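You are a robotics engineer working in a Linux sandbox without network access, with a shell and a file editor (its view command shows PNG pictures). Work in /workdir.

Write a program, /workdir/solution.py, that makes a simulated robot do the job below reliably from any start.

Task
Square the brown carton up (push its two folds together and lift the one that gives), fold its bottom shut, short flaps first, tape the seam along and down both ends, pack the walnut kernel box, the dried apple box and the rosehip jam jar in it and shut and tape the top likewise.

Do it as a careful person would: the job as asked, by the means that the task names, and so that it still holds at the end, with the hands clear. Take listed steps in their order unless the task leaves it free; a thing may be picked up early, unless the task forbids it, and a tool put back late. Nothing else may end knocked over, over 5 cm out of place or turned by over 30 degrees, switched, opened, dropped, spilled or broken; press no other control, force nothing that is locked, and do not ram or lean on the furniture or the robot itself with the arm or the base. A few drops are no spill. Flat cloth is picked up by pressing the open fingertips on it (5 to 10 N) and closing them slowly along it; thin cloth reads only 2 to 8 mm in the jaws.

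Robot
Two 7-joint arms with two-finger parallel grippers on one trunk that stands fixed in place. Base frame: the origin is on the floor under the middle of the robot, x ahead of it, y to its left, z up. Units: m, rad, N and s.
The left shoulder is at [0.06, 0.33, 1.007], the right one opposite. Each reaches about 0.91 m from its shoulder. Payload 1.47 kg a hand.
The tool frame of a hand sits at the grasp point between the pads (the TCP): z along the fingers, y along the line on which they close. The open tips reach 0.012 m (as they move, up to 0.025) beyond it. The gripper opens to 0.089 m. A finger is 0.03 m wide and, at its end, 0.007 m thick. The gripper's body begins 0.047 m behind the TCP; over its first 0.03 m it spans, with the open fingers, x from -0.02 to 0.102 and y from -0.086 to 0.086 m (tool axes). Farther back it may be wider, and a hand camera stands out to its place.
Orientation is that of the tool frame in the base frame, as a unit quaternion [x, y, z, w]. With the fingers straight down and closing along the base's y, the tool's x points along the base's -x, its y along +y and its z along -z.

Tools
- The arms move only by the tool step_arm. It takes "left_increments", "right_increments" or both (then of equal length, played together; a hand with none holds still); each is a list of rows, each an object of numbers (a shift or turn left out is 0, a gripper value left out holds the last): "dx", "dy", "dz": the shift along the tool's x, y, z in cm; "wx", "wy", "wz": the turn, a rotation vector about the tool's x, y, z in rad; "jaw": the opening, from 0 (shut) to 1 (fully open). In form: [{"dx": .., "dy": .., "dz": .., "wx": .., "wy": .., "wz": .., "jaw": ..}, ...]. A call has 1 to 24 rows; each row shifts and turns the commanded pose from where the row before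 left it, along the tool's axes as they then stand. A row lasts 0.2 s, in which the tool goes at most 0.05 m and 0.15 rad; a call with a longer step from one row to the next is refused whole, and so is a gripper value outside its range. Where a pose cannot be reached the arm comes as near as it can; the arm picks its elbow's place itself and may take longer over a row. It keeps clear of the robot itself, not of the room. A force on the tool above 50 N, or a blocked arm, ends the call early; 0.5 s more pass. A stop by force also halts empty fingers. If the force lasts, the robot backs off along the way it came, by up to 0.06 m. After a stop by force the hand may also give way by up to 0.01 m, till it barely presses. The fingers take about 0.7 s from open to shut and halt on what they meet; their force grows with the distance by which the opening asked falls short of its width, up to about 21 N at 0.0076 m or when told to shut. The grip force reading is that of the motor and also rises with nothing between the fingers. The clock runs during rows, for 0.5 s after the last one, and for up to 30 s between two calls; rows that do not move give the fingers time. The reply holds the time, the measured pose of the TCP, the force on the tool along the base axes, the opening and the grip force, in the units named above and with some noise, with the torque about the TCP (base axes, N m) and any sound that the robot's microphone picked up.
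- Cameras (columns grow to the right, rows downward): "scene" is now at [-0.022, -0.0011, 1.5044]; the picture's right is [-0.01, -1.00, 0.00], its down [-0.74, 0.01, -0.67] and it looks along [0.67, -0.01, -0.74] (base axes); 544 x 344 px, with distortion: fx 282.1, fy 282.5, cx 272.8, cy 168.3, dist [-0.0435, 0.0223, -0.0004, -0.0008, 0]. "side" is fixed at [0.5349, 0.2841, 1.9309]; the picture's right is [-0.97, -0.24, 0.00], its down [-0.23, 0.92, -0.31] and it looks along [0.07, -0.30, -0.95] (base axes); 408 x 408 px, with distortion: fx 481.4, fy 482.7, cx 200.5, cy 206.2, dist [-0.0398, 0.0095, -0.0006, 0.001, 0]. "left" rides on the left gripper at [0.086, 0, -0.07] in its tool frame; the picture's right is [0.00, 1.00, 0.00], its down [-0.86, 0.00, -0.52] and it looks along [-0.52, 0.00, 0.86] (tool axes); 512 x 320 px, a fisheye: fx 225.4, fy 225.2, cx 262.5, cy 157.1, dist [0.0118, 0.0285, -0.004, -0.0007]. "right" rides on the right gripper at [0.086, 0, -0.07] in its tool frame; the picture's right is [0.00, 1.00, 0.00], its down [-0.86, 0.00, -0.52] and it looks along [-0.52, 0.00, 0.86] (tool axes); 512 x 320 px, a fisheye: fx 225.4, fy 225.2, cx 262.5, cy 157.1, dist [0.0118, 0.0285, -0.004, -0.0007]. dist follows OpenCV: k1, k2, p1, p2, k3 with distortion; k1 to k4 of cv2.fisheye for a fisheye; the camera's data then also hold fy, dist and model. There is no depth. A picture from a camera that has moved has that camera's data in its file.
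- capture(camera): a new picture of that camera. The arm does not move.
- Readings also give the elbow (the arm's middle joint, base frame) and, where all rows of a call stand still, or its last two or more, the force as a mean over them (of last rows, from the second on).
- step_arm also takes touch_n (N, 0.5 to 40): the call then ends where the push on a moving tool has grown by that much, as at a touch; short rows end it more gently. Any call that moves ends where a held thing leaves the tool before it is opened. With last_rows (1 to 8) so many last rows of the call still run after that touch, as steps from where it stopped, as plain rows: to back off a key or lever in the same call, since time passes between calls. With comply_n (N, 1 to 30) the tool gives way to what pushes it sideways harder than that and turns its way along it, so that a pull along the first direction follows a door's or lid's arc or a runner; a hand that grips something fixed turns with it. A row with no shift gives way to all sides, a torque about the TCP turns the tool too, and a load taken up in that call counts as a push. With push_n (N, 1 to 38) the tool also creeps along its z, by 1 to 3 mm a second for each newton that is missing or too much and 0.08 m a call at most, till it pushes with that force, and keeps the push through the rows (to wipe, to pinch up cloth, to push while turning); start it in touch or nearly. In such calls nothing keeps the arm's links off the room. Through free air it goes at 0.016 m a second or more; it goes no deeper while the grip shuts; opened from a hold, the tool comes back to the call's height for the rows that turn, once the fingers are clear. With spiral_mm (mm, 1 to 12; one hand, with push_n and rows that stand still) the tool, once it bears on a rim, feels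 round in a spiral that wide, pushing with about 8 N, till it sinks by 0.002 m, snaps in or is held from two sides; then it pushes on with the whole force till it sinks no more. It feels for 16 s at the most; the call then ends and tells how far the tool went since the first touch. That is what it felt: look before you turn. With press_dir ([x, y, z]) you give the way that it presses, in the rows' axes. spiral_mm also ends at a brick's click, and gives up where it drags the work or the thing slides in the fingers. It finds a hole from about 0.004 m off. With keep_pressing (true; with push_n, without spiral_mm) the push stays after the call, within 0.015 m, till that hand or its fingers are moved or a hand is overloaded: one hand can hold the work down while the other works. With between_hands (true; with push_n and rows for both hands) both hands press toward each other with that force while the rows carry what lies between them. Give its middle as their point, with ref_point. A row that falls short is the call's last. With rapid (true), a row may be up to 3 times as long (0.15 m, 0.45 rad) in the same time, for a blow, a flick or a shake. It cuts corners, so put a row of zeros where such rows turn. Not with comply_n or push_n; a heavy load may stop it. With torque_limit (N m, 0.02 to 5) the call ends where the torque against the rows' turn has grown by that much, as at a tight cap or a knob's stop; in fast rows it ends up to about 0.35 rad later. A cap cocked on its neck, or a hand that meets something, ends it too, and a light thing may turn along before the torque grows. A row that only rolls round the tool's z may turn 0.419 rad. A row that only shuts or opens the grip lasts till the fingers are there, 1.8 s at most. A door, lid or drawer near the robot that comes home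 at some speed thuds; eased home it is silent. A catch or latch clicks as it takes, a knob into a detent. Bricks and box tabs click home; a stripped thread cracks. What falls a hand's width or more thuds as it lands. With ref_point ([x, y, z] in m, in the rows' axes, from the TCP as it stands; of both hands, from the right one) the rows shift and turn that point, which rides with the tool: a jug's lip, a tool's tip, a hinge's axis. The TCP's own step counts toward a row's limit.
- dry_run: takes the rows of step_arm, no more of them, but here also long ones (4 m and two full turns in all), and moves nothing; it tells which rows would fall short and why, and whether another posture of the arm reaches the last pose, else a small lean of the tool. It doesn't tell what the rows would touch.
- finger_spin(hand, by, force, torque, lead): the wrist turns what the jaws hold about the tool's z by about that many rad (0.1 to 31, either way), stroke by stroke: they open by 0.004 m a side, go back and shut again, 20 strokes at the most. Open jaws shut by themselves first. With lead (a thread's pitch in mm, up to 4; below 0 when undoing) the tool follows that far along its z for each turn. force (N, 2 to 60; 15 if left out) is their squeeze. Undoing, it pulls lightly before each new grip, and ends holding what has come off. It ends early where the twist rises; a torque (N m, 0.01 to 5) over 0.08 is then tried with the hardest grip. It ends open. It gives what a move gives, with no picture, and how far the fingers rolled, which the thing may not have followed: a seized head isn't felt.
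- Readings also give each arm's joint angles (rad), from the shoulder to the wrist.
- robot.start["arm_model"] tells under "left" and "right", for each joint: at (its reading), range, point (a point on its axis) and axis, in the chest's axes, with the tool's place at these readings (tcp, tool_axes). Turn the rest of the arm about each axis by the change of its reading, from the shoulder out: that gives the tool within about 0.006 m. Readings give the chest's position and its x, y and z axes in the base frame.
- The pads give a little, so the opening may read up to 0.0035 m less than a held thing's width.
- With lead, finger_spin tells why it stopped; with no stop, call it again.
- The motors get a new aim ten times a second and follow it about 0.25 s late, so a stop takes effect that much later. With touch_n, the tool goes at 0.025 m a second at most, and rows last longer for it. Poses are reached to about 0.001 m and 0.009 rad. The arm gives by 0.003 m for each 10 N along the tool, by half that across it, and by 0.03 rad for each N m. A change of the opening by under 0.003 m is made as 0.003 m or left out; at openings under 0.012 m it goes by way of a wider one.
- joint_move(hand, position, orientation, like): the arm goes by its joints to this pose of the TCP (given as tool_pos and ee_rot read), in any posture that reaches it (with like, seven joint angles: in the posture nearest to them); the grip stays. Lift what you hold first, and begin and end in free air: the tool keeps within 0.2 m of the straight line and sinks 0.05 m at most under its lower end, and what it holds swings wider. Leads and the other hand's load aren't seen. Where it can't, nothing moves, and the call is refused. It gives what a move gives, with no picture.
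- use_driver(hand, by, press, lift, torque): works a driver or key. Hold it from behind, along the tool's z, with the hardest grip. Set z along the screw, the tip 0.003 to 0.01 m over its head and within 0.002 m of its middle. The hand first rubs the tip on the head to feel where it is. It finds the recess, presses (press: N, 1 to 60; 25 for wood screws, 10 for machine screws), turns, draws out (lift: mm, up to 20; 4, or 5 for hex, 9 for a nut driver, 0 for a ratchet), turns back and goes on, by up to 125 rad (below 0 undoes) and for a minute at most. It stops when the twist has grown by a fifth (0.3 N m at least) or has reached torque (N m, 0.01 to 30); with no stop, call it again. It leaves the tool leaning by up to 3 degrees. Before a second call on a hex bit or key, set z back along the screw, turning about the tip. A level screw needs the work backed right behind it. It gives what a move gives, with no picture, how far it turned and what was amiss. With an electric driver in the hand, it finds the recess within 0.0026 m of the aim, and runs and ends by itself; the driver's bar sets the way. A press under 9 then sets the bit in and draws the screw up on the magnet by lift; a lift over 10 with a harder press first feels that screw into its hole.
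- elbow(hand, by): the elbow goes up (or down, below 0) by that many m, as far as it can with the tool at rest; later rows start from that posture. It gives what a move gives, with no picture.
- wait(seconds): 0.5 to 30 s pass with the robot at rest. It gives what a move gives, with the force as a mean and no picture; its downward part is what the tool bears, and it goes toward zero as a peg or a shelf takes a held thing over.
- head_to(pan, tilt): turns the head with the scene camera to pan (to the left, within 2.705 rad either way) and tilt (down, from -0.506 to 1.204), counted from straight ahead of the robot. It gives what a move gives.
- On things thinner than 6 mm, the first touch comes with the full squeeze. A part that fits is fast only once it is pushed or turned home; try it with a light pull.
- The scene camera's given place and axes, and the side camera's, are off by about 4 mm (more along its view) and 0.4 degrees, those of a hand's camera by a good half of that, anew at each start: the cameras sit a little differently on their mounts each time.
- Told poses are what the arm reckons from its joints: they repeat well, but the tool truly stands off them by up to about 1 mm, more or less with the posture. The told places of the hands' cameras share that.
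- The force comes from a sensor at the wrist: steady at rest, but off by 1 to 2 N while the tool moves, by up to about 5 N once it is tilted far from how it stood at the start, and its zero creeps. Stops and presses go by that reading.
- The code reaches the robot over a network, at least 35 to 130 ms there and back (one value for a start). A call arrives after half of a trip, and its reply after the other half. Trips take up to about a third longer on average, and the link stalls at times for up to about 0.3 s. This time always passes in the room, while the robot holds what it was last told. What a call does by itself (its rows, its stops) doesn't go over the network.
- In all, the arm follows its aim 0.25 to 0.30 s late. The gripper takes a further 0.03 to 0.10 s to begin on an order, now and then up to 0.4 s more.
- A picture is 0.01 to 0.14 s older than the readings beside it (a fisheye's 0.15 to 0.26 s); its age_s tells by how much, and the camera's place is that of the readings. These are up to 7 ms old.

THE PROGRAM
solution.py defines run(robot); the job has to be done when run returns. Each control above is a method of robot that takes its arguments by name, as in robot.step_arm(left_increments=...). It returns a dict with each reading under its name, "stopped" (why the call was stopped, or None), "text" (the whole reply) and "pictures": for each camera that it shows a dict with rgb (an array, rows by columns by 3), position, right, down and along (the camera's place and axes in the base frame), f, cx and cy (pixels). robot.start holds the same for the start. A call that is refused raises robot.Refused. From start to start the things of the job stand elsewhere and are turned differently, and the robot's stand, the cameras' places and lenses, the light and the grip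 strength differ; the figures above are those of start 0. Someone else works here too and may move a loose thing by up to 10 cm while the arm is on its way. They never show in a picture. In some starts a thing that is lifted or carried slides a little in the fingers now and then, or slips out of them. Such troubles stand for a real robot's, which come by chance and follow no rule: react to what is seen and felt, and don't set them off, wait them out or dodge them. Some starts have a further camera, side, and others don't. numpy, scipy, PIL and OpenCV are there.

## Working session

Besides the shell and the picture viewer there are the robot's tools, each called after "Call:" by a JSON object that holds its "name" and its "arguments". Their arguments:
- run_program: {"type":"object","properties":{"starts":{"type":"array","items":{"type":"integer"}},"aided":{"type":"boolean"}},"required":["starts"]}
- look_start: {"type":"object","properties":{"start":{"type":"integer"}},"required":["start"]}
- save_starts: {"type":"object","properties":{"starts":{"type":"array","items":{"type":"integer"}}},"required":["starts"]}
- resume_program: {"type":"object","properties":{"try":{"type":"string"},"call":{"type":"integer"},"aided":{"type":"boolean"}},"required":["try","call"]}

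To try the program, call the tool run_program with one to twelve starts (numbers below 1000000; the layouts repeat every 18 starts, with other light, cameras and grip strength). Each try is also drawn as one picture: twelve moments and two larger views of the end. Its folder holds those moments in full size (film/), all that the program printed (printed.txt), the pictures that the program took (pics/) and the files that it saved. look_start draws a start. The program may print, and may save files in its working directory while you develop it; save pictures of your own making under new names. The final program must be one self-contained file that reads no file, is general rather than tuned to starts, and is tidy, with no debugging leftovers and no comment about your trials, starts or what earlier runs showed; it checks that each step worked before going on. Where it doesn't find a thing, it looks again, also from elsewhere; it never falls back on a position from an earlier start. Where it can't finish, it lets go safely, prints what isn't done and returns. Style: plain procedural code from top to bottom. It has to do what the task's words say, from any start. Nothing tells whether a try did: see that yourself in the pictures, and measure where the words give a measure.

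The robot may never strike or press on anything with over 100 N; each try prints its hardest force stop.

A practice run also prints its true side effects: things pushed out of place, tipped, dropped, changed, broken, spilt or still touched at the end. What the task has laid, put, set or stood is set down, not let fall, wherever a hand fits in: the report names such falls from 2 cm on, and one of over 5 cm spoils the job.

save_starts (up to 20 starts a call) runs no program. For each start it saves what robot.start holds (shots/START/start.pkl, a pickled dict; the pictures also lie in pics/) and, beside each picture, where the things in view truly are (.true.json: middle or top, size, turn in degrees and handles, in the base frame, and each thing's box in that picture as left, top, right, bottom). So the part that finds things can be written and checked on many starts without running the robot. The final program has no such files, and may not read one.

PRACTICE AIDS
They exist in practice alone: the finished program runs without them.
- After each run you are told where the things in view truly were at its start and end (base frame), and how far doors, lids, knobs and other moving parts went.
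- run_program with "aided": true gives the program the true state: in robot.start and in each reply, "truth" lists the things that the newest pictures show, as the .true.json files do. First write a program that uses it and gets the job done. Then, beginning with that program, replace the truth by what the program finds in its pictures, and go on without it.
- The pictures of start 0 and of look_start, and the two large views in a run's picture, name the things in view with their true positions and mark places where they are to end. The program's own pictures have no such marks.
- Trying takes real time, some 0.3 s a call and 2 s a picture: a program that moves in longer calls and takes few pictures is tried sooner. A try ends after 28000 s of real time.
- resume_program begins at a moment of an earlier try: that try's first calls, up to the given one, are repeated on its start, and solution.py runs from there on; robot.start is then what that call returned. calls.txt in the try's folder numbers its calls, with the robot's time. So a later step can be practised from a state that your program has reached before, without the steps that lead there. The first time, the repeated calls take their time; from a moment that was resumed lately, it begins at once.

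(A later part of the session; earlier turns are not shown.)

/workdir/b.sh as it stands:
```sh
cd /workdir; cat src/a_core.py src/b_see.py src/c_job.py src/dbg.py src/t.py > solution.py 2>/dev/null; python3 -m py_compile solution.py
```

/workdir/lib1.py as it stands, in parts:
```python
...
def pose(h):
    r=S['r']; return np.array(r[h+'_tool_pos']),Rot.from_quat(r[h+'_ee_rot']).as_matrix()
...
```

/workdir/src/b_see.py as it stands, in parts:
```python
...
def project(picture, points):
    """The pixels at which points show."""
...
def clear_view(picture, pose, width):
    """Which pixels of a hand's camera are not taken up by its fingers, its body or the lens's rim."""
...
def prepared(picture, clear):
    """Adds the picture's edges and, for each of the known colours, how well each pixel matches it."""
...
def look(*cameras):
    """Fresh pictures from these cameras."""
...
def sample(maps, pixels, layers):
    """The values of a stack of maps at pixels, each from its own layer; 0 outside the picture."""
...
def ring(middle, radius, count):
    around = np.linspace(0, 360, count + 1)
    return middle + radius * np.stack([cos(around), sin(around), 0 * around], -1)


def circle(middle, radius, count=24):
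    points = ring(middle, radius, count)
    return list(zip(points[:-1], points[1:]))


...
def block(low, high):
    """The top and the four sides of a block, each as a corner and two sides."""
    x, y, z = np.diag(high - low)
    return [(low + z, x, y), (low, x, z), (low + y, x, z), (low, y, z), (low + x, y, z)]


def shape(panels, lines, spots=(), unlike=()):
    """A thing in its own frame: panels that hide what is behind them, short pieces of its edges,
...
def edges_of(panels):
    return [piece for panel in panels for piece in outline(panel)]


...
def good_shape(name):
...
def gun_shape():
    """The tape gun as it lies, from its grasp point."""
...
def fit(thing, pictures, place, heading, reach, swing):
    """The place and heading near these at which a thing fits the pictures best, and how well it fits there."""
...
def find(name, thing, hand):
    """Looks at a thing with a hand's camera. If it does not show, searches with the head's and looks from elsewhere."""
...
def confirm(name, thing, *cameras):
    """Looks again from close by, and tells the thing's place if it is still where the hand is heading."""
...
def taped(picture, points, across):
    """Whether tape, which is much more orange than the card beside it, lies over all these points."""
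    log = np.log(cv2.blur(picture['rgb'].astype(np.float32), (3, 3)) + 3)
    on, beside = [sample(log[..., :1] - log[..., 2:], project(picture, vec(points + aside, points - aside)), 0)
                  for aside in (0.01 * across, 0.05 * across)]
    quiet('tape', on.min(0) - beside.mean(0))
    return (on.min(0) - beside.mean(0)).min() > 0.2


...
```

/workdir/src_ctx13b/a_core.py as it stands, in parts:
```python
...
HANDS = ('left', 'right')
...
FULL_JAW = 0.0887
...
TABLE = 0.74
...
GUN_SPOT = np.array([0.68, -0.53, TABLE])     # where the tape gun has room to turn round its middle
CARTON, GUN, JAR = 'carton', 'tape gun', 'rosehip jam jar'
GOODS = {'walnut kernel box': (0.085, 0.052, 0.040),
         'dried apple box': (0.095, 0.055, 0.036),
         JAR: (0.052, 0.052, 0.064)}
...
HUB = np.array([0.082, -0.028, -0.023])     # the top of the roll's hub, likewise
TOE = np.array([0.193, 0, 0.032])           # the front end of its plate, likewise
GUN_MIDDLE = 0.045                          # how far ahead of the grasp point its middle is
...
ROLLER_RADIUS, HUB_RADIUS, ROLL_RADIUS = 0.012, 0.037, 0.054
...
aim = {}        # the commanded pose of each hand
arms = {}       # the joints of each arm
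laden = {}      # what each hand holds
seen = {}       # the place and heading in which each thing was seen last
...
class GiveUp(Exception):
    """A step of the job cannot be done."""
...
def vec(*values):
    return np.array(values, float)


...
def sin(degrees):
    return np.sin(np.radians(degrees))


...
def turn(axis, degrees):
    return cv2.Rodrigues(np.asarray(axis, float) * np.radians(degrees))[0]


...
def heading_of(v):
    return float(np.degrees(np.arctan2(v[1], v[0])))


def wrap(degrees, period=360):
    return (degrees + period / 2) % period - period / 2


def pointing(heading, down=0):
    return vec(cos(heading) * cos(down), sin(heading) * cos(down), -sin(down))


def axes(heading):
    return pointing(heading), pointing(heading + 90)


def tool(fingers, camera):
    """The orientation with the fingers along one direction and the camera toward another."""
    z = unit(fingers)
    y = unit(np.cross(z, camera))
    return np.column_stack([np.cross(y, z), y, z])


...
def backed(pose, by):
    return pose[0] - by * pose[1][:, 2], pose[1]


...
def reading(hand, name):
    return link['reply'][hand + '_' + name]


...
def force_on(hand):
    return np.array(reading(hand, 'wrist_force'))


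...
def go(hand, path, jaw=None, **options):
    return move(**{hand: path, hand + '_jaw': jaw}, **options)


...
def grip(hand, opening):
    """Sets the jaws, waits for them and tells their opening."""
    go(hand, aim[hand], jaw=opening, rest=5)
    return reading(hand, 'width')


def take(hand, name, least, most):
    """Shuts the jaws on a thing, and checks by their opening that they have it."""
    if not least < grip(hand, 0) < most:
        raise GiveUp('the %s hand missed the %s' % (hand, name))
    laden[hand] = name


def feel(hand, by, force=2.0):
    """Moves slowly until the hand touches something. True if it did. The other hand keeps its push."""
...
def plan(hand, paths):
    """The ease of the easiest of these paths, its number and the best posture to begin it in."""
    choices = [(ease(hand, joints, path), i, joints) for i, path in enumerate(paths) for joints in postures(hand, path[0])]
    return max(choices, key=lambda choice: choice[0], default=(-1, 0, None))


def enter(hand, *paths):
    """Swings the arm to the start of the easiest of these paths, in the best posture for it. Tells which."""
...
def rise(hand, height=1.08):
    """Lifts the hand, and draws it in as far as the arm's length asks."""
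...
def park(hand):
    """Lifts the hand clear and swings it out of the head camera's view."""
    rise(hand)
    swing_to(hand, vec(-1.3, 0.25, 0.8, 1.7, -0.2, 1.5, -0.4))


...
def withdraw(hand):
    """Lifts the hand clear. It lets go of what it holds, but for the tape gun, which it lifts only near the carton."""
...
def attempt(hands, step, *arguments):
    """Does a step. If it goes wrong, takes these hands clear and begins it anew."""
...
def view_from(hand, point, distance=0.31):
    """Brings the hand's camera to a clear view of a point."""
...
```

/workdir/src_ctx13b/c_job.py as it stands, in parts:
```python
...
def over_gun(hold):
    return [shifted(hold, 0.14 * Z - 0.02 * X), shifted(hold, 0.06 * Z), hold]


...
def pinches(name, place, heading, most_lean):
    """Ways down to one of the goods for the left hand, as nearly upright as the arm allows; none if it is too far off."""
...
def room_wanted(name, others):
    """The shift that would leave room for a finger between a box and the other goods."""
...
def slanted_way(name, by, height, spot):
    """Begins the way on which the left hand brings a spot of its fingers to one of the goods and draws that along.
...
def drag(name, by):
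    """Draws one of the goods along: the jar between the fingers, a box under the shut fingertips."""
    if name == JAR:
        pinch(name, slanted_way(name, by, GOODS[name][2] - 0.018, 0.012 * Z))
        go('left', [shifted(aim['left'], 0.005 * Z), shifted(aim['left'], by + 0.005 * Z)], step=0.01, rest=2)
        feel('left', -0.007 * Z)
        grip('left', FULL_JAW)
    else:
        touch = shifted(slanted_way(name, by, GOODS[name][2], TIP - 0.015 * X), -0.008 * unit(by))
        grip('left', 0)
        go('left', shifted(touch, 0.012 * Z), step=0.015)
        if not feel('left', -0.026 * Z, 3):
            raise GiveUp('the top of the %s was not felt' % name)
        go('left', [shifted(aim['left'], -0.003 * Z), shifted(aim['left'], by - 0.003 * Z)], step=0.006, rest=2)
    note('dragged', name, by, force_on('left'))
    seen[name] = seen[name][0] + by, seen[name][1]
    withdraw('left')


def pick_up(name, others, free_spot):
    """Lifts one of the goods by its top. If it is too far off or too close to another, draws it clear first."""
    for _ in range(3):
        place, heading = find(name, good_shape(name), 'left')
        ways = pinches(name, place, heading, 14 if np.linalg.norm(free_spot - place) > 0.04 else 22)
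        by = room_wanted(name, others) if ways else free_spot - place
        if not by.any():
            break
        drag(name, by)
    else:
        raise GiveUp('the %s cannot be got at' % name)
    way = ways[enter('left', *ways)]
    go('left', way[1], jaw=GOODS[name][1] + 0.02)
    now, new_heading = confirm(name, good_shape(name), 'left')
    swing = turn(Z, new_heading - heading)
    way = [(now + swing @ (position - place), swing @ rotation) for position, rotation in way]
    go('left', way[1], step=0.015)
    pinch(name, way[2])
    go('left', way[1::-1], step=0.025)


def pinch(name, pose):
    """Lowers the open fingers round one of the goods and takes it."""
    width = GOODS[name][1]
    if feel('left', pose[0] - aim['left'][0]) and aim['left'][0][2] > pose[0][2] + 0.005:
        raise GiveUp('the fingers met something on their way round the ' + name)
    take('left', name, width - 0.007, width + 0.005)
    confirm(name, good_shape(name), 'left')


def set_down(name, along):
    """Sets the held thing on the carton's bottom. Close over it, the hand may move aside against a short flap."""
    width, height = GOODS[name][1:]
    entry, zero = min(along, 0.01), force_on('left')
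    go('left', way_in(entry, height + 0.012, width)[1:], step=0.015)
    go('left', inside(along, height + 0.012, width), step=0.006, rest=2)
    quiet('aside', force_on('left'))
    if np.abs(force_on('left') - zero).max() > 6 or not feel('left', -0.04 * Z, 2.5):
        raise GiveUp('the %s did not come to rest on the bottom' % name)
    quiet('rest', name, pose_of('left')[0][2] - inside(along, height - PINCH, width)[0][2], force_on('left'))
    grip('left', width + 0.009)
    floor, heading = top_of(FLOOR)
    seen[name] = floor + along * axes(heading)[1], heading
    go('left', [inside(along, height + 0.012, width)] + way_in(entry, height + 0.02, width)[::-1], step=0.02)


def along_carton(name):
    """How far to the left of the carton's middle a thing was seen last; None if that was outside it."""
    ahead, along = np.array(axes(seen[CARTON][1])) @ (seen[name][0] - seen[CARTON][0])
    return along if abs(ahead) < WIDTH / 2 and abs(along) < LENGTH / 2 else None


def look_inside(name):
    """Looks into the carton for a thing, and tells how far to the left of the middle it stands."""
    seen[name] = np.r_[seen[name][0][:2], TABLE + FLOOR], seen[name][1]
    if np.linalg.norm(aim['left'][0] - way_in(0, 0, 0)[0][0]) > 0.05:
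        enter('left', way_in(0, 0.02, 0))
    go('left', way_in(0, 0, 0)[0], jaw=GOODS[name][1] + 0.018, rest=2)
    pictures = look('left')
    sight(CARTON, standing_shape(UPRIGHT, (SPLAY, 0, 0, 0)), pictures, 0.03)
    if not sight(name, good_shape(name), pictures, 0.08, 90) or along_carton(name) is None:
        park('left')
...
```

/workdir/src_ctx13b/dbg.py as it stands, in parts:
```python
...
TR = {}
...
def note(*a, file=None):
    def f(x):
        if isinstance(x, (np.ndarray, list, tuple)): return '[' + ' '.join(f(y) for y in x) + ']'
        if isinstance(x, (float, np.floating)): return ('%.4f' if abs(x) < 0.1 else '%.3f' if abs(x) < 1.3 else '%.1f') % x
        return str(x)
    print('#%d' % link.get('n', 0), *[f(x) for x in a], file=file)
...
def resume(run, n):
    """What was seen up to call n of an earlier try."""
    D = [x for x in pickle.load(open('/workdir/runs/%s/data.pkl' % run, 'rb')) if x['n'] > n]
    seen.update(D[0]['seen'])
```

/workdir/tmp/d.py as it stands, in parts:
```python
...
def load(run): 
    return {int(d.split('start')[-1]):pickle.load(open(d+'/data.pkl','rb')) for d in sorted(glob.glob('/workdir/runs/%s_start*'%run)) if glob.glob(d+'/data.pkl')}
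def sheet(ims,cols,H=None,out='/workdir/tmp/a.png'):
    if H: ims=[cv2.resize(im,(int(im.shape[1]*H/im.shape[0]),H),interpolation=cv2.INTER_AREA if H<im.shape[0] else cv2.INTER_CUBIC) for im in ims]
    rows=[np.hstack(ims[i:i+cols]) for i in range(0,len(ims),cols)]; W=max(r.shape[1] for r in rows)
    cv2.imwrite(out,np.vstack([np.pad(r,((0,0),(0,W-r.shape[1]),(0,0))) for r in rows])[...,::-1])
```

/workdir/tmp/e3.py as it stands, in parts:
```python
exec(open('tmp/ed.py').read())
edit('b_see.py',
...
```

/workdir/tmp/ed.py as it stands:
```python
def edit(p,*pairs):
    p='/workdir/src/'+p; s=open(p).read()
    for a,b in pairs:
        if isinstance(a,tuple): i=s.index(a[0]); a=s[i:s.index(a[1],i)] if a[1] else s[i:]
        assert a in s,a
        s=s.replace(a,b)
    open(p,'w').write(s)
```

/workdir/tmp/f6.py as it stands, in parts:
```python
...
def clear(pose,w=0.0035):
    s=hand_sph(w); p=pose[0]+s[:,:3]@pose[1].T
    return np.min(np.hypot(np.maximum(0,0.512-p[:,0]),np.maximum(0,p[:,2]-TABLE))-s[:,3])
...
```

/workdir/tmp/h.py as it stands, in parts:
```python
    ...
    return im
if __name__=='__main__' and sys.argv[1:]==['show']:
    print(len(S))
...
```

View /workdir/tmp/a.png

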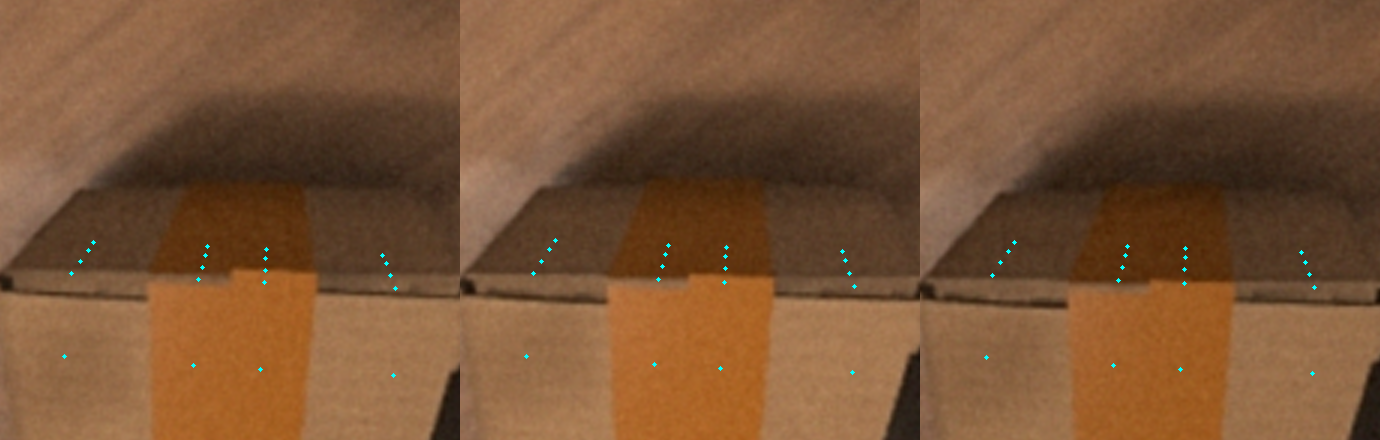

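```bash
cd /workdir; cat > tmp/e4.py <<'EOF'
exec(open('tmp/ed.py').read())
edit('b_see.py',
(('''    """Whether tape, which is much''', """    quiet('tape'"""),
'''    """Whether tape, which is much more orange than the card beside it, lies over all these points. Slivers do not count."""
    log = np.log(cv2.blur(picture['rgb'].astype(np.float32), (3, 3)) + 3)
    orange = cv2.morphologyEx(log[..., 0] - log[..., 2], cv2.MORPH_CLOSE, np.ones((7, 7)))[..., None]
    on, beside = [sample(orange, project(picture, vec(points + aside, points - aside)), 0)
                  for aside in (0.01 * across, 0.05 * across)]
'''))
edit('c_job.py',
(('''def pick_up(name, others, free_spot):''', '''def set_down('''),
'''def pinch(name, pose):
    """Lowers the open fingers round one of the goods and takes it. False if they meet something on their way."""
    width = GOODS[name][1]
    if feel('left', pose[0] - aim['left'][0]) and aim['left'][0][2] > pose[0][2] + 0.005:
        note('blocked', aim['left'][0] - pose[0])
        if aim['left'][0][2] > pose[0][2] + 0.01:
            return False
        grip('left', width + 0.007)
        if feel('left', pose[0] - aim['left'][0]) and aim['left'][0][2] > pose[0][2] + 0.005:
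            note('blocked', aim['left'][0] - pose[0])
            return False
    take('left', name, width - 0.007, width + 0.005)
    confirm(name, good_shape(name), 'left')
    return True


def lift_good(name, ways):
    """Lifts one of the goods on the easiest of these ways. False if the fingers find no room round it."""
    place, heading = seen[name]
    way = ways[enter('left', *ways)]
    go('left', way[1], jaw=GOODS[name][1] + 0.02)
    now, new_heading = confirm(name, good_shape(name), 'left')
    swing = turn(Z, new_heading - heading)
    way = [(now + swing @ (position - place), swing @ rotation) for position, rotation in way]
    go('left', way[1], step=0.015)
    taken = pinch(name, way[2])
    go('left', way[1::-1], step=0.025)
    return taken


def pick_up(name, others, free_spot):
    """Lifts one of the goods by its top. If it is too far off or too close to another, draws it clear first."""
    for _ in range(4):
        place, heading = find(name, good_shape(name), 'left')
        ways = pinches(name, place, heading, 14 if np.linalg.norm(free_spot - place) > 0.04 else 22)
        by = room_wanted(name, others) if ways else free_spot - place
        if not by.any():
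            if lift_good(name, ways):
                return
            if not others:
                break
            by = 0.045 * pointing(heading) * np.sign((arms['left']['points'][1] - place) @ pointing(heading))
        drag(name, by)
    raise GiveUp('the %s cannot be got at' % name)


'''),
("""        pinch(name, slanted_way(name, by, GOODS[name][2] - 0.018, 0.012 * Z))
""", """        if not pinch(name, slanted_way(name, by, GOODS[name][2] - 0.018, 0.012 * Z)):
            raise GiveUp('the fingers did not get round the ' + name)
"""),
("""            pinch(name, way[2])
            set_down(name, along)
""", """            if not pinch(name, way[2]):
                raise GiveUp('the fingers did not get round the ' + name)
            set_down(name, along)
"""))
EOF
python3 tmp/e4.py; cat > tmp/g2.py <<'EOF'
import sys; sys.path.insert(0,'/workdir/tmp')
from d import *
exec(open('/workdir/src/a_core.py').read()+open('/workdir/src/b_see.py').read())
vals=[]
def quiet(*a): vals.append(a[1])
for r in ('093','094','096'):
  for s,D in load(r).items():
    for x in D:
        if 'well_taped' not in x['tag']: continue
        T=x['truth']
        if 'brown carton back wall' not in T or 'brown carton' not in T: continue
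        c=(np.array(T['brown carton']['centre'])+T['brown carton back wall']['centre'])/2; h=wrap(T['brown carton']['yaw']+90-54,180)+54
        ex,ey=axes(h); out=[]
        spots = vec((0.01, 0), (0.045, 0), (0.08, 0), (0.102, 0.014), (0.102, 0.024), (0.102, 0.034), (0.102, 0.042))
        for err in (-.008,-.004,0,.003,.006,.009):
            vals.clear()
            for cam,o in (('left',ey),('right',-ey)): taped(x['pics'][cam],c+0.048*Z+err*ey+spots@vec(o,-Z),ex)
            out.append(np.min(vals))
        vals.clear(); taped(x['pics']['left'],c+0.048*Z+0.045*ex+spots[:3]@vec(ey,-Z),ex*0.3)
        print(s,x['n'],np.round(out,2),'bare',np.round(vals[0].max(),2))
EOF
python3 tmp/g2.py
cat > src/t.py <<'EOF'
@guarded
def run(robot):
    resume('096_start79', 239)
    others = list(GOODS)[1:]
    free = seen['walnut kernel box'][0]
    attempt(['left'], pack, 'walnut kernel box', -0.025, others, free)
EOF
sh b.sh; sh tr.sh 096_start79 236 244 l | cut -c1-150
```

```text
67 200 [0.26 0.28 0.3  0.32 0.34 0.35] bare 0.0
67 469 [0.25 0.28 0.31 0.33 0.33 0.35] bare 0.0
69 191 [0.63 0.64 0.61 0.6  0.62 0.62] bare 0.0
69 462 [0.62 0.64 0.65 0.55 0.57 0.55] bare 0.0
70 197 [0.04 0.59 0.62 0.63 0.55 0.58] bare -0.01
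70 486 [0.62 0.6  0.61 0.64 0.55 0.54] bare -0.0
71 197 [-0.01  0.58  0.6   0.61  0.56  0.56] bare 0.0
71 475 [0.62 0.65 0.68 0.69 0.72 0.59] bare 0.0
72 198 [0.12 0.52 0.54 0.55 0.56 0.42] bare 0.0
72 476 [0.56 0.57 0.6  0.62 0.63 0.61] bare 0.01
73 197 [-0.    0.44  0.46  0.48  0.51  0.52] bare 0.0
73 465 [0.52 0.53 0.55 0.57 0.58 0.58] bare 0.0
74 199 [-0.01  0.47  0.52  0.53  0.55  0.56] bare 0.0
74 478 [0.54 0.55 0.57 0.58 0.59 0.61] bare 0.01
68 217 [0.16 0.5  0.53 0.55 0.56 0.56] bare 0.0
68 487 [0.51 0.54 0.55 0.56 0.57 0.59] bare -0.0
79 198 [0.12 0.65 0.66 0.66 0.55 0.56] bare 0.0
80 243 [-0.    0.46  0.49  0.51  0.54  0.54] bare -0.01
80 545 [0.58 0.6  0.63 0.65 0.66 0.6 ] bare -0.0
82 214 [0.27 0.55 0.58 0.46 0.47 0.5 ] bare 0.01
82 488 [0.57 0.57 0.6  0.61 0.48 0.47] bare 0.01
82 586 [0.54 0.56 0.56 0.59 0.45 0.44] bare -0.0
82 683 [0.55 0.54 0.58 0.63 0.51 0.51] bare 0.01
236 <lambda>:1700/hold_open:1489 | [.563 -.072 .902] F[1.3 3.2 .8] w0.0036 
237 <lambda>:1700/hold_open:1490 | [.563 -.073 .902] F[.5 .1 -.4] w0.0300 
238 <lambda>:1700/hold_open:1491 | [.562 -.072 1.022] F[.9 -.1 -.8] w0.0300 
239 look:1782/look:555 | [.562 -.072 1.022] F[.9 .0 -.4] w0.0300 
#240 see pack_goods/hold_open/confirm carton (.568 -.164 52) q0.34 moved 11 err 1 -7 .1 bb=90 bt=-82 fb=90 lb=90 lw=88 rb=90
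243 look:1782/look:555 | [.762 .181 1.0] F[.5 .1 -.3] w0.0300 
#244 see pack_goods/pack/pick_up/find walnut kernel box (.818 .162 -78) q1.27 moved 9 err -1 2 -.1 
#244 pinch walnut kernel box 14 12 12
```

```bash
cd /workdir; cat > tmp/e5.py <<'EOF'
exec(open('tmp/ed.py').read())
edit('b_see.py',("beside.mean(0)).min() > 0.2","beside.mean(0)).min() > 0.14"))
edit('c_job.py',("(0.102, 0.024), (0.102, 0.034), (0.102, 0.042))","(0.102, 0.024), (0.102, 0.034))"))
EOF
python3 tmp/e5.py; sed -n '238,242p' runs/096_start79/calls.txt; cat > src/t.py <<'EOF'
@guarded
def run(robot):
    resume('096_start79', 241)
    laden['right'] = CARTON
    others = list(GOODS)
    free = seen['walnut kernel box'][0]
    for name, along in zip(GOODS, (-0.025, 0.028, 0)):
        others.remove(name)
        attempt(['left'], pack, name, along, others, free)
EOF
sh b.sh
```

```text
238 439.7 s step_arm
239 440.7 s step_arm
240 440.8 s capture
241 444.1 s joint_move
242 445.4 s joint_move
```

Call:
{"name": "resume_program", "arguments": {"try": "096_start79", "call": 240, "aided": true}}

```text
start 79: the program ran to its end; ended at 758 s after 179 calls; force stops 0; side effects: parcel back top is still touched; picture: runs/097_start79/film.png
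truly, at the start (base frame, m): brown carton middle [0.662, -0.178, 0.742], turned -85.0 degrees; walnut kernel box middle [0.816, 0.161, 0.769], turned 102.0 degrees; brown carton inside top [0.62, -0.181, 0.813], turned -85.0 degrees; dried apple box middle [0.909, 0.181, 0.767], turned 108.0 degrees; rosehip jam jar middle [0.726, 0.142, 0.781], turned 112.0 degrees; brown carton back bottom flap middle [0.591, -0.324, 0.751], turned to 0.0 degrees (shut 90.0, open 0.0); brown carton front bottom flap middle [0.579, -0.185, 0.742], turned to 0.0 degrees (shut 90.0, open 0.0); brown carton left bottom flap middle [0.58, -0.155, 0.748], turned to 0.0 degrees (shut 90.0, open 0.0); brown carton back wall middle [0.675, -0.317, 0.751], turned to 178.0 degrees (shut 90.0, open 0.0); brown carton left wall middle [0.66, -0.148, 0.748], turned to 2.0 degrees (shut 90.0, open 0.0); brown carton back top flap middle [0.758, -0.31, 0.751], turned to 0.0 degrees (shut 90.0, open 0.0); brown carton front top flap middle [0.746, -0.17, 0.742], turned to 0.0 degrees (shut 90.0, open 0.0); brown carton left top flap middle [0.739, -0.141, 0.748], turned to 0.0 degrees (shut 90.0, open 0.0); blue tape gun middle [0.69, -0.544, 0.769], turned -4.0 degrees
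truly, at the end (base frame, m): brown carton middle [0.605, -0.101, 0.795], turned -38.0 degrees; walnut kernel box middle [0.618, -0.208, 0.77], turned -126.0 degrees; brown carton inside top [0.561, -0.156, 0.75], turned -38.0 degrees; dried apple box middle [0.501, -0.122, 0.767], turned -127.0 degrees; rosehip jam jar middle [0.57, -0.167, 0.779], turned -45.0 degrees; brown carton back top flap middle [0.497, -0.246, 0.843], turned to -80.0 degrees (shut 90.0, open 0.0); brown carton back wall middle [0.52, -0.217, 0.79], turned to 92.1 degrees (shut 90.0, open 0.0); brown carton left top flap middle [0.48, -0.098, 0.872], turned to -1.3 degrees (shut 90.0, open 0.0); brown carton right top flap middle [0.641, -0.224, 0.872], turned to -0.0 degrees (shut 90.0, open 0.0); brown carton front top flap middle [0.603, -0.104, 0.879], turned to 0.3 degrees (shut 90.0, open 0.0); brown carton back bottom flap middle [0.543, -0.188, 0.742], turned to 87.9 degrees (shut 90.0, open 0.0); brown carton right wall middle [0.643, -0.222, 0.792], turned to 87.9 degrees (shut 90.0, open 0.0); brown carton right bottom flap middle [0.615, -0.2, 0.748], turned to 89.6 degrees (shut 90.0, open 0.0); brown carton left bottom flap middle [0.512, -0.116, 0.748], turned to 89.6 degrees (shut 90.0, open 0.0); brown carton left wall middle [0.482, -0.096, 0.792], turned to 87.9 degrees (shut 90.0, open 0.0); brown carton front bottom flap middle [0.584, -0.128, 0.745], turned to 89.1 degrees (shut 90.0, open 0.0)
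truly, parts that move: brown carton back bottom flap turns from 90 (shut) to 0 (open) degrees: 0 at the start, -1.6 to 90.3 on the way, 87.9 at the end; brown carton front bottom flap turns from 90 (shut) to 0 (open) degrees: 0 at the start, -1.4 to 90.3 on the way, 89.1 at the end; brown carton left bottom flap turns from 90 (shut) to 0 (open) degrees: 0 at the start, 0 to 119.6 on the way, 89.6 at the end; brown carton back wall turns from 90 (shut) to 0 (open) degrees: 178 at the start, 45 to 178 on the way, 92.1 at the end; brown carton left wall turns from 90 (shut) to 0 (open) degrees: 2 at the start, 2 to 135 on the way, 87.9 at the end; brown carton back top flap turns from 90 (shut) to 0 (open) degrees: 0 at the start, -107.5 to 3 on the way, -80 at the end; brown carton front top flap turns from 90 (shut) to 0 (open) degrees: 0 at the start, -0.8 to 1.4 on the way, 0.3 at the end; brown carton left top flap turns from 90 (shut) to 0 (open) degrees: 0 at the start, -1.9 to 0 on the way, -1.3 at the end
#15 blocked [0.0002 0.0004 0.0057]
#17 blocked [-0.0003 -0.0003 0.0056]
#29 dragged walnut kernel box [-0.0093 0.0440 0.0000] [0.900 -1.7 4.1]
#84 dragged dried apple box [-0.0860 -0.0145 0.0000] [2.3 -0.400 3.7]
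Trying again, because the dried apple box is no longer where it was.
#179 DONE
```

```bash
cd /workdir; cat > tmp/e6.py <<'EOF'
exec(open('tmp/ed.py').read())
edit('c_job.py',
(("""        note('blocked', aim['left'][0] - pose[0])
        if aim""", """    take('left', name, width - 0.007"""), """        note('blocked', aim['left'][0] - pose[0])
        return False
"""))
EOF
python3 tmp/e6.py; sh tr.sh 097_start79 84 104 l | grep "^#" | cut -c1-170; python3 - <<'EOF'
import json,glob
for f in sorted(glob.glob('/workdir/shots/*/pics/*side.true.json'))[:2]:
    for t in json.load(open(f)) if isinstance(json.load(open(f)),list) else json.load(open(f))['things']:
        if 'gun' in t['name']: print(t)
EOF
cat > src/t.py <<'EOF'
@guarded
def run(robot):
    seen[GUN] = vec(0.78, -0.33, TABLE + 0.032), 0
    for off in ((0, 0), (0.1, 0), (0, -0.12), (-0.1, -0.05)):
        view_from('right', seen[GUN][0] + vec(*off, 0), 0.3)
        go('right', aim['right'], jaw=FULL_JAW, rest=3)
        look('right')
        print([t for n, t in TR.items() if 'gun' in n])
    park('right')
    look('scene')
    print([t for n, t in TR.items() if 'gun' in n])
EOF
sh b.sh
```

```text
#90 see pack/pick_up/find dried apple box (.828 .168 112) q1.66 moved 3 err -0 -2 -.2 
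#90 pinch dried apple box 14 12 12
#92 see pack/pick_up/room_wanted rosehip jam jar (.731 .142 0) q0.92 moved 2 err 5 0 -.0 
#92 gap rosehip jam jar .0473
#99 see pack/pick_up/lift_good/confirm dried apple box (.825 .169 112) q1.23 moved 3 err 2 1 .4 
#104 see pack/pick_up/lift_good/pinch/confirm dried apple box (.822 .167 125) q0.91 moved 4 err 4 4 -.0 
```

Call:
{"name": "resume_program", "arguments": {"try": "095_start80", "call": 144, "aided": true}}

```text
start 80: the program ran to its end; ended at 283 s after 20 calls; force stops 0; side effects: parcel back bottom is still touched; parcel front bottom is still touched; picture: runs/098_start80/film.png
truly, at the start (base frame, m): brown carton middle [0.632, -0.267, 0.742], turned -62.0 degrees; walnut kernel box middle [0.71, 0.066, 0.769], turned 35.0 degrees; brown carton inside top [0.594, -0.286, 0.813], turned -62.0 degrees; dried apple box middle [0.765, -0.012, 0.767], turned 40.0 degrees; rosehip jam jar middle [0.658, 0.142, 0.781], turned 45.0 degrees; brown carton left bottom flap middle [0.547, -0.277, 0.748], turned to 0.0 degrees (shut 90.0, open 0.0); brown carton front bottom flap middle [0.557, -0.306, 0.742], turned to 0.0 degrees (shut 90.0, open 0.0); brown carton left wall middle [0.618, -0.24, 0.748], turned to 2.0 degrees (shut 90.0, open 0.0); brown carton back bottom flap middle [0.622, -0.43, 0.751], turned to 0.0 degrees (shut 90.0, open 0.0); brown carton back wall middle [0.697, -0.391, 0.751], turned to 178.0 degrees (shut 90.0, open 0.0); brown carton left top flap middle [0.688, -0.203, 0.748], turned to 0.0 degrees (shut 90.0, open 0.0); brown carton front top flap middle [0.706, -0.228, 0.742], turned to 0.0 degrees (shut 90.0, open 0.0)
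truly, at the end (base frame, m): brown carton middle [0.57, -0.26, 0.859], turned -37.0 degrees; walnut kernel box middle [0.71, 0.066, 0.769], turned 35.0 degrees; brown carton inside top [0.613, -0.202, 0.901], turned -37.0 degrees; dried apple box middle [0.765, -0.012, 0.767], turned 40.0 degrees; rosehip jam jar middle [0.658, 0.142, 0.781], turned 45.0 degrees; brown carton left bottom flap middle [0.561, -0.165, 0.903], turned to 89.5 degrees (shut 90.0, open 0.0); brown carton left wall middle [0.533, -0.143, 0.859], turned to 87.9 degrees (shut 90.0, open 0.0); brown carton front bottom flap middle [0.591, -0.231, 0.909], turned to 86.5 degrees (shut 90.0, open 0.0); brown carton back bottom flap middle [0.638, -0.176, 0.909], turned to 86.7 degrees (shut 90.0, open 0.0); brown carton back wall middle [0.66, -0.148, 0.859], turned to 92.1 degrees (shut 90.0, open 0.0); brown carton left top flap middle [0.533, -0.143, 0.779], turned to 0.0 degrees (shut 90.0, open 0.0); brown carton front top flap middle [0.569, -0.26, 0.775], turned to -0.1 degrees (shut 90.0, open 0.0); brown carton back top flap middle [0.658, -0.149, 0.775], turned to 3.1 degrees (shut 90.0, open 0.0); brown carton right top flap middle [0.696, -0.265, 0.779], turned to -0.0 degrees (shut 90.0, open 0.0); produce board middle [0.712, 0.064, 0.744], turned 35.0 degrees; blue tape gun middle [0.768, -0.396, 0.789], turned -122.0 degrees
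truly, parts that move: brown carton left bottom flap turns from 90 (shut) to 0 (open) degrees: 0 at the start, 0 to 120.7 on the way, 89.5 at the end; brown carton front bottom flap turns from 90 (shut) to 0 (open) degrees: 0 at the start, -1.2 to 90.3 on the way, 86.5 at the end; brown carton left wall turns from 90 (shut) to 0 (open) degrees: 2 at the start, 2 to 135 on the way, 87.9 at the end; brown carton back bottom flap turns from 90 (shut) to 0 (open) degrees: 0 at the start, -1.6 to 90.3 on the way, 86.7 at the end; brown carton back wall turns from 90 (shut) to 0 (open) degrees: 178 at the start, 45 to 178 on the way, 92.1 at the end; brown carton left top flap turns from 90 (shut) to 0 (open) degrees: 0 at the start, 0 to 0 on the way, 0 at the end; brown carton front top flap turns from 90 (shut) to 0 (open) degrees: 0 at the start, -0.6 to 1.9 on the way, -0.1 at the end; brown carton back top flap turns from 90 (shut) to 0 (open) degrees: 0 at the start, 0 to 3.1 on the way, 3.1 at the end
[{'name': 'blue tape gun', 'centre': [0.768, -0.396, 0.789], 'size': [0.307, 0.125, 0.058], 'yaw': -122.0, 'tilt': 90, 'foot_top_z': [0.676, 0.903], 'handles': [[0.817, -0.316, 0.772]]}]
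[{'name': 'blue tape gun', 'centre': [0.768, -0.396, 0.789], 'size': [0.307, 0.125, 0.058], 'yaw': -122.0, 'tilt': 90, 'foot_top_z': [0.676, 0.903], 'handles': [[0.817, -0.316, 0.772]]}]
[{'name': 'blue tape gun', 'centre': [0.768, -0.396, 0.789], 'size': [0.307, 0.125, 0.058], 'yaw': -122.0, 'tilt': 90, 'foot_top_z': [0.676, 0.903], 'handles': [[0.817, -0.316, 0.772]]}]
[{'name': 'blue tape gun', 'centre': [0.768, -0.396, 0.789], 'size': [0.307, 0.125, 0.058], 'yaw': -122.0, 'tilt': 90, 'foot_top_z': [0.676, 0.903], 'handles': [[0.817, -0.316, 0.772]]}]
[]
#20 DONE
```

```bash
cd /workdir; cat > tmp/e7.py <<'EOF'
exec(open('tmp/ed.py').read())
edit('c_job.py',
("""    take('left', name, width - 0.007, width + 0.005)
""", """    take('left', name, width - 0.007, width + 0.005)
    place, heading = seen[name]
    seen[name] = place, heading + wrap(heading_of(pose[1][:, 1]) + 90 - heading, 180)
"""),
('''and takes it. False if they meet something on their way."""''','''and takes it, which turns it square to them.

    False if they meet something on their way.
    """'''))
EOF
python3 tmp/e7.py; cat > tmp/g3.py <<'EOF'
import sys; sys.path.insert(0,'/workdir/tmp')
from d import *
exec(open('/workdir/src/a_core.py').read()+open('/workdir/src/b_see.py').read())
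D=load('098')[80]
R=turn(Z,-122)@turn(Y,-21.9)@turn(X,-90); c=vec(0.768,-0.396,0.789); o=c-R@vec(0.045,0.019,-0.003)
hub=HUB*(1,-1,-1)
L=edges_of(block(vec(-0.1085,-0.011,-0.016),vec(0.021,0.011,0.012)))+circle(hub,ROLL_RADIUS)+circle(hub*(1,1,0)-0.027*Z,ROLL_RADIUS)+circle(vec(0.186,-0.034,0.023),0.012,12)+circle(vec(0.186,-0.034,-0.027),0.012,12)
ims=[]
for x in D[:4]:
    p=x['pics']['right']; im=cv2.resize(p['rgb'],None,fx=3,fy=3,interpolation=cv2.INTER_CUBIC)
    for a in np.array(L):
        q=project(p,o+a@R.T)*3+1; cv2.circle(im,tuple(np.round(q[0]).astype(int).tolist()),1,(0,255,255),-1)
    m=np.round(project(p,c)*3).astype(int); im=np.pad(im,((400,400),(400,400),(0,0))); ims.append(im[m[1]+100:m[1]+700,m[0]+50:m[0]+750])
sheet(ims,2,520)
EOF
python3 tmp/g3.py
```

```text
(no output)
```

View /workdir/tmp/a.png

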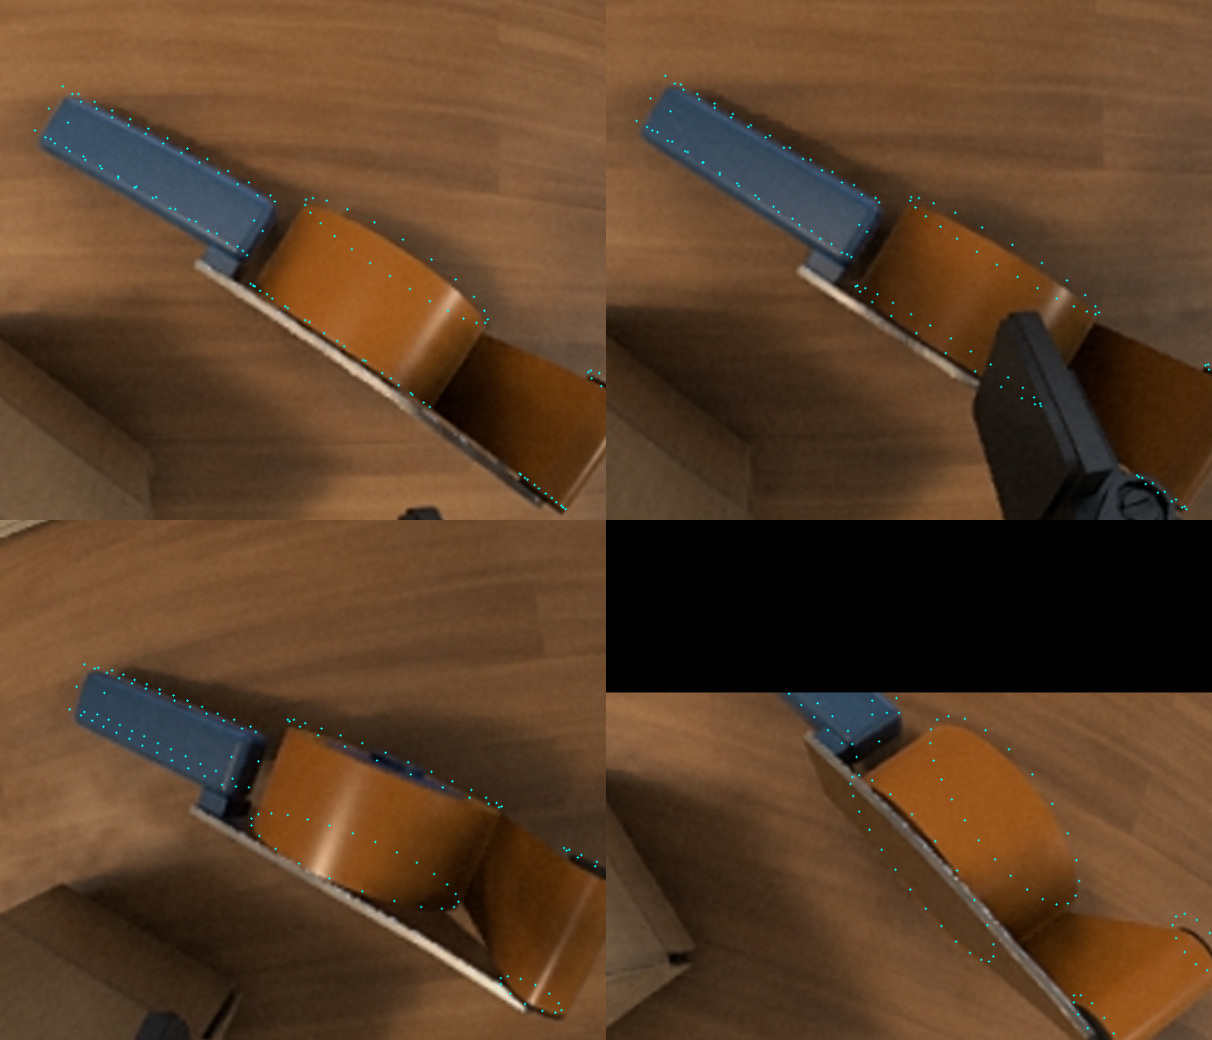

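```bash
cd /workdir; cat > tmp/g4.py <<'EOF'
import sys,time; sys.path.insert(0,'/workdir/tmp')
from d import *
exec(open('/workdir/src/a_core.py').read()+open('/workdir/src/b_see.py').read())
old=gun_shape()
RESTS = {'flat': (0, 0, 0.032), 'on its roll': (-90, 22, 0.05), 'on its roller': (90, 7, 0.023), 'upside down': (180, 3, 0.021)}
def new_shape(rest='flat'):
    roll, pitch, height = RESTS[rest]
    hub = HUB * (1, -1, -1)
    handle = block(vec(-0.105, -0.011, -0.016), vec(0.021, 0.011, 0.012))
    handle.append((handle[0][0] - 0.028 * Z, *handle[0][1:]))
    core = block(hub - vec(0.037, 0.037, 0.05), hub + vec(0.037, 0.037, -0.002))
    plate = vec(0.005, -0.035, -0.03), 0.18 * X, 0.1 * Y
    thing = shape(handle + core + [plate], circle(hub, HUB_RADIUS) + circle(hub, ROLL_RADIUS) + edges_of(handle[:1] if rest=='flat' else handle),
                 [(point, 'blue') for point in ring(hub, 0.026, 8)[1:]]
                 + [(point, 'orange') for point in ring(hub, 0.046, 8)[1:]]
                 + ([(point, 'orange') for depth in (0.012, 0.038) for point in ring(hub - depth * Z, ROLL_RADIUS, 12)[1:]] if 'on' in rest else [])
                 + [(corner + part * a + b / 2, 'blue') for corner, a, b in ([handle[i] for i in (0, 1, 2, 5)] if rest!='flat' else handle[:1]) for part in np.linspace(0.08, 0.92, 12)])
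    rotation, lift = turn(Y, -pitch) @ turn(X, roll), (height - TOE[2]) * Z
    panels = thing['panels'] @ rotation.T
    panels[:, 0] += lift
    return dict(thing, panels=panels, lines=thing['lines'] @ rotation.T + lift, spots=thing['spots'] @ rotation.T + lift)
def prep(x,c):
    p=x['pics'][c]; return prepared(p, clear_view(p,x['poses'][c],x['widths'][c]) if c in HANDS else np.ones(p['rgb'].shape[:2],np.float32))
if __name__=='__main__':
  S={k:new_shape(k) for k in RESTS}
  def show(x,c,pl):
    P=[prep(x,c)]; out=[]
    for k,s in [('old',old)]+list(S.items()):
        t=time.time(); f=fit(s,P,pl,0,0.22,180); out.append('%s (%.3f %.3f %.0f) q%.2f %.0fs'%(k[-6:],*f[0][:2],wrap(f[1]),f[2],time.time()-t))
    print(c,' | '.join(out))
  D=load('098')[80]
  R=turn(Z,-122)@turn(Y,-21.9)@turn(X,-90); print('true',vec(0.768,-0.396,0.789)-R@vec(0.045,0.019,0))
  for x in D: show(x,list(x['pics'])[0],vec(0.72,-0.42,TABLE+0.032))
  for s,D in list(load('093').items())[:3]:
    for x in D:
        if x['tag'].endswith(('take_gun/find','survey')) and x['n']<200: show(x,list(x['pics'])[0],vec(0.68,-0.52,TABLE+0.032))
EOF
python3 tmp/g4.py
```

```text
true [ 0.79388094 -0.35458184  0.78984444]
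right old (0.780 -0.361 -122) q0.63 2s | flat (0.780 -0.360 -122) q0.62 2s | s roll (0.792 -0.356 -122) q1.08 2s | roller (0.787 -0.357 -122) q1.09 1s | e down (0.793 -0.366 -119) q1.08 1s
right old (0.782 -0.361 -121) q0.62 2s | flat (0.782 -0.361 -121) q0.62 2s | s roll (0.792 -0.357 -122) q1.13 2s | roller (0.787 -0.359 -122) q1.04 1s | e down (0.798 -0.368 -115) q0.99 1s
right old (0.783 -0.352 -127) q0.60 2s | flat (0.783 -0.352 -127) q0.60 2s | s roll (0.792 -0.354 -122) q1.05 1s | roller (0.791 -0.346 -121) q0.95 1s | e down (0.785 -0.364 -122) q1.23 1s
right old (0.753 -0.419 -117) q0.44 2s | flat (0.753 -0.419 -117) q0.44 2s | s roll (0.790 -0.360 -122) q1.00 2s | roller (0.767 -0.423 -113) q0.59 1s | e down (0.756 -0.413 -123) q0.54 1s
scene old (0.780 -0.469 115) q0.41 1s | flat (0.780 -0.469 115) q0.41 1s | s roll (0.608 -0.208 163) q0.33 1s | roller (0.513 -0.224 163) q0.25 1s | e down (0.482 -0.587 -88) q0.21 1s
scene old (0.685 -0.556 -17) q1.01 1s | flat (0.685 -0.556 -17) q1.01 1s | s roll (0.664 -0.542 -9) q0.58 1s | roller (0.683 -0.562 -14) q0.51 1s | e down (0.617 -0.539 160) q0.91 1s
right old (0.694 -0.552 -17) q1.58 2s | flat (0.694 -0.552 -17) q1.58 2s | s roll (0.695 -0.546 -12) q0.76 1s | roller (0.702 -0.555 -13) q0.81 1s | e down (0.708 -0.558 -16) q1.15 1s
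scene old (0.670 -0.517 -0) q1.09 1s | flat (0.670 -0.517 -0) q1.09 1s | s roll (0.663 -0.510 16) q0.68 1s | roller (0.689 -0.527 11) q0.79 1s | e down (0.683 -0.528 4) q1.08 1s
scene old (0.658 -0.538 13) q1.16 1s | flat (0.658 -0.538 13) q1.16 1s | s roll (0.657 -0.541 24) q0.79 1s | roller (0.677 -0.556 24) q0.86 1s | e down (0.673 -0.551 23) q1.20 1s
right old (0.661 -0.554 19) q1.59 2s | flat (0.661 -0.554 19) q1.59 2s | s roll (0.661 -0.556 22) q0.72 1s | roller (0.670 -0.553 26) q0.77 1s | e down (0.671 -0.553 20) q1.41 1s
```

```bash
cd /workdir; cat > src/t.py <<'EOF'
def roll_gun(handle, heading, edge, angle):
    ahead, aside = axes(heading)
    pivot = np.r_[handle[:2], TABLE] - np.sign(angle) * edge * aside
    hold = handle - 0.03 * ahead, tool(-Z, -ahead)
    way = over_gun(hold) + [(pivot + turn(ahead, a) @ (hold[0] - pivot), turn(ahead, a) @ hold[1]) for a in np.linspace(0, angle, 5)]
    enter('right', way)
    go('right', way[1], jaw=0.055)
    go('right', way[2], step=0.015)
    take('right', GUN, 0.018, 0.036)
    go('right', way[3:], step=0.012, swing=0.08, rest=2)
    note('rolled', force_on('right'), reading('right', 'width'))
    grip('right', reading('right', 'width') + 0.008)
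    go('right', backed(aim['right'], 0.05), step=0.008)
    rise('right')

def fetch(handle, heading, goal):
    outward, ahead = heading_of(handle - arms['right']['points'][1]), pointing(heading)
    for part, lean in [(part, lean) for part in (1, 0.6, 0.3, 0) for lean in (0, 20, 40)]:
        rotations = [tool(pointing(outward, 90 - lean), side * ahead) for side in (-1,)]
        offset = (TOE[2] + 0.01 * sin(lean)) * Z - (GUN_MIDDLE + 0.03) * ahead
        swings = [turn(Z, by) for by in np.linspace(0, wrap(goal - heading) * part, 6)]
        ways = [over_gun((np.r_[handle[:2], TABLE] + GUN_MIDDLE * ahead + offset, rotation))
                + [(GUN_SPOT + swing @ offset, swing @ rotation) for swing in swings]
                for rotation in rotations if rotation[2, 0] > -0.2]
        if plan('right', ways)[0] > 0.2:
            break
    note('fetch', part, lean)
    way = ways[enter('right', *ways)]
    go('right', way[1], jaw=0.055)
    go('right', way[2], step=0.015)
    take('right', GUN, 0.018, 0.04)
    go('right', way[3:], step=0.015, swing=0.1)
    grip('right', 0.055)
    withdraw('right')

def true_gun(all_views=False):
    for i, (off, lean) in enumerate([((0, 0), 0), ((0.02, 0.12), 0), ((0.02, -0.12), 0), ((-0.1, 0), 0), ((0.12, 0), 0)][:5 if all_views else 1]):
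        view_from('right', GUN_SPOT + vec(*off, 0.05), 0.3)
        go('right', aim['right'], jaw=FULL_JAW, rest=3)
        look('right')
        if 'blue tape gun' in TR: g = TR['blue tape gun']
    if all_views:
        park('right'); look('scene')
    note(g['centre'], g['yaw'], g['tilt'], g['handles'][0])
    h = np.array(g['handles'][0]) + 0.048 * pointing(g['yaw'])
    return vec(h[0], h[1], TABLE + 0.032), g['yaw'], g['tilt']

@guarded
def run(robot):
    seen[GUN] = vec(0.792, -0.356, TABLE + 0.032), -122
    fetch(*seen[GUN], 0)
    h, y, t = true_gun(True)
    if t > 60:
        roll_gun(h, y, 0.03, 45)
        h, y, t = true_gun()
    fetch(h, y, 0)
    h, y, t = true_gun()
    roll_gun(h, y, 0.046, 72)
    h, y, t = true_gun(True)
    fetch(h, y, -90)
    h, y, t = true_gun(True)
    roll_gun(h, y, 0.03, 50)
    h, y, t = true_gun(True)
EOF
sh b.sh
```

```text
(no output)
```

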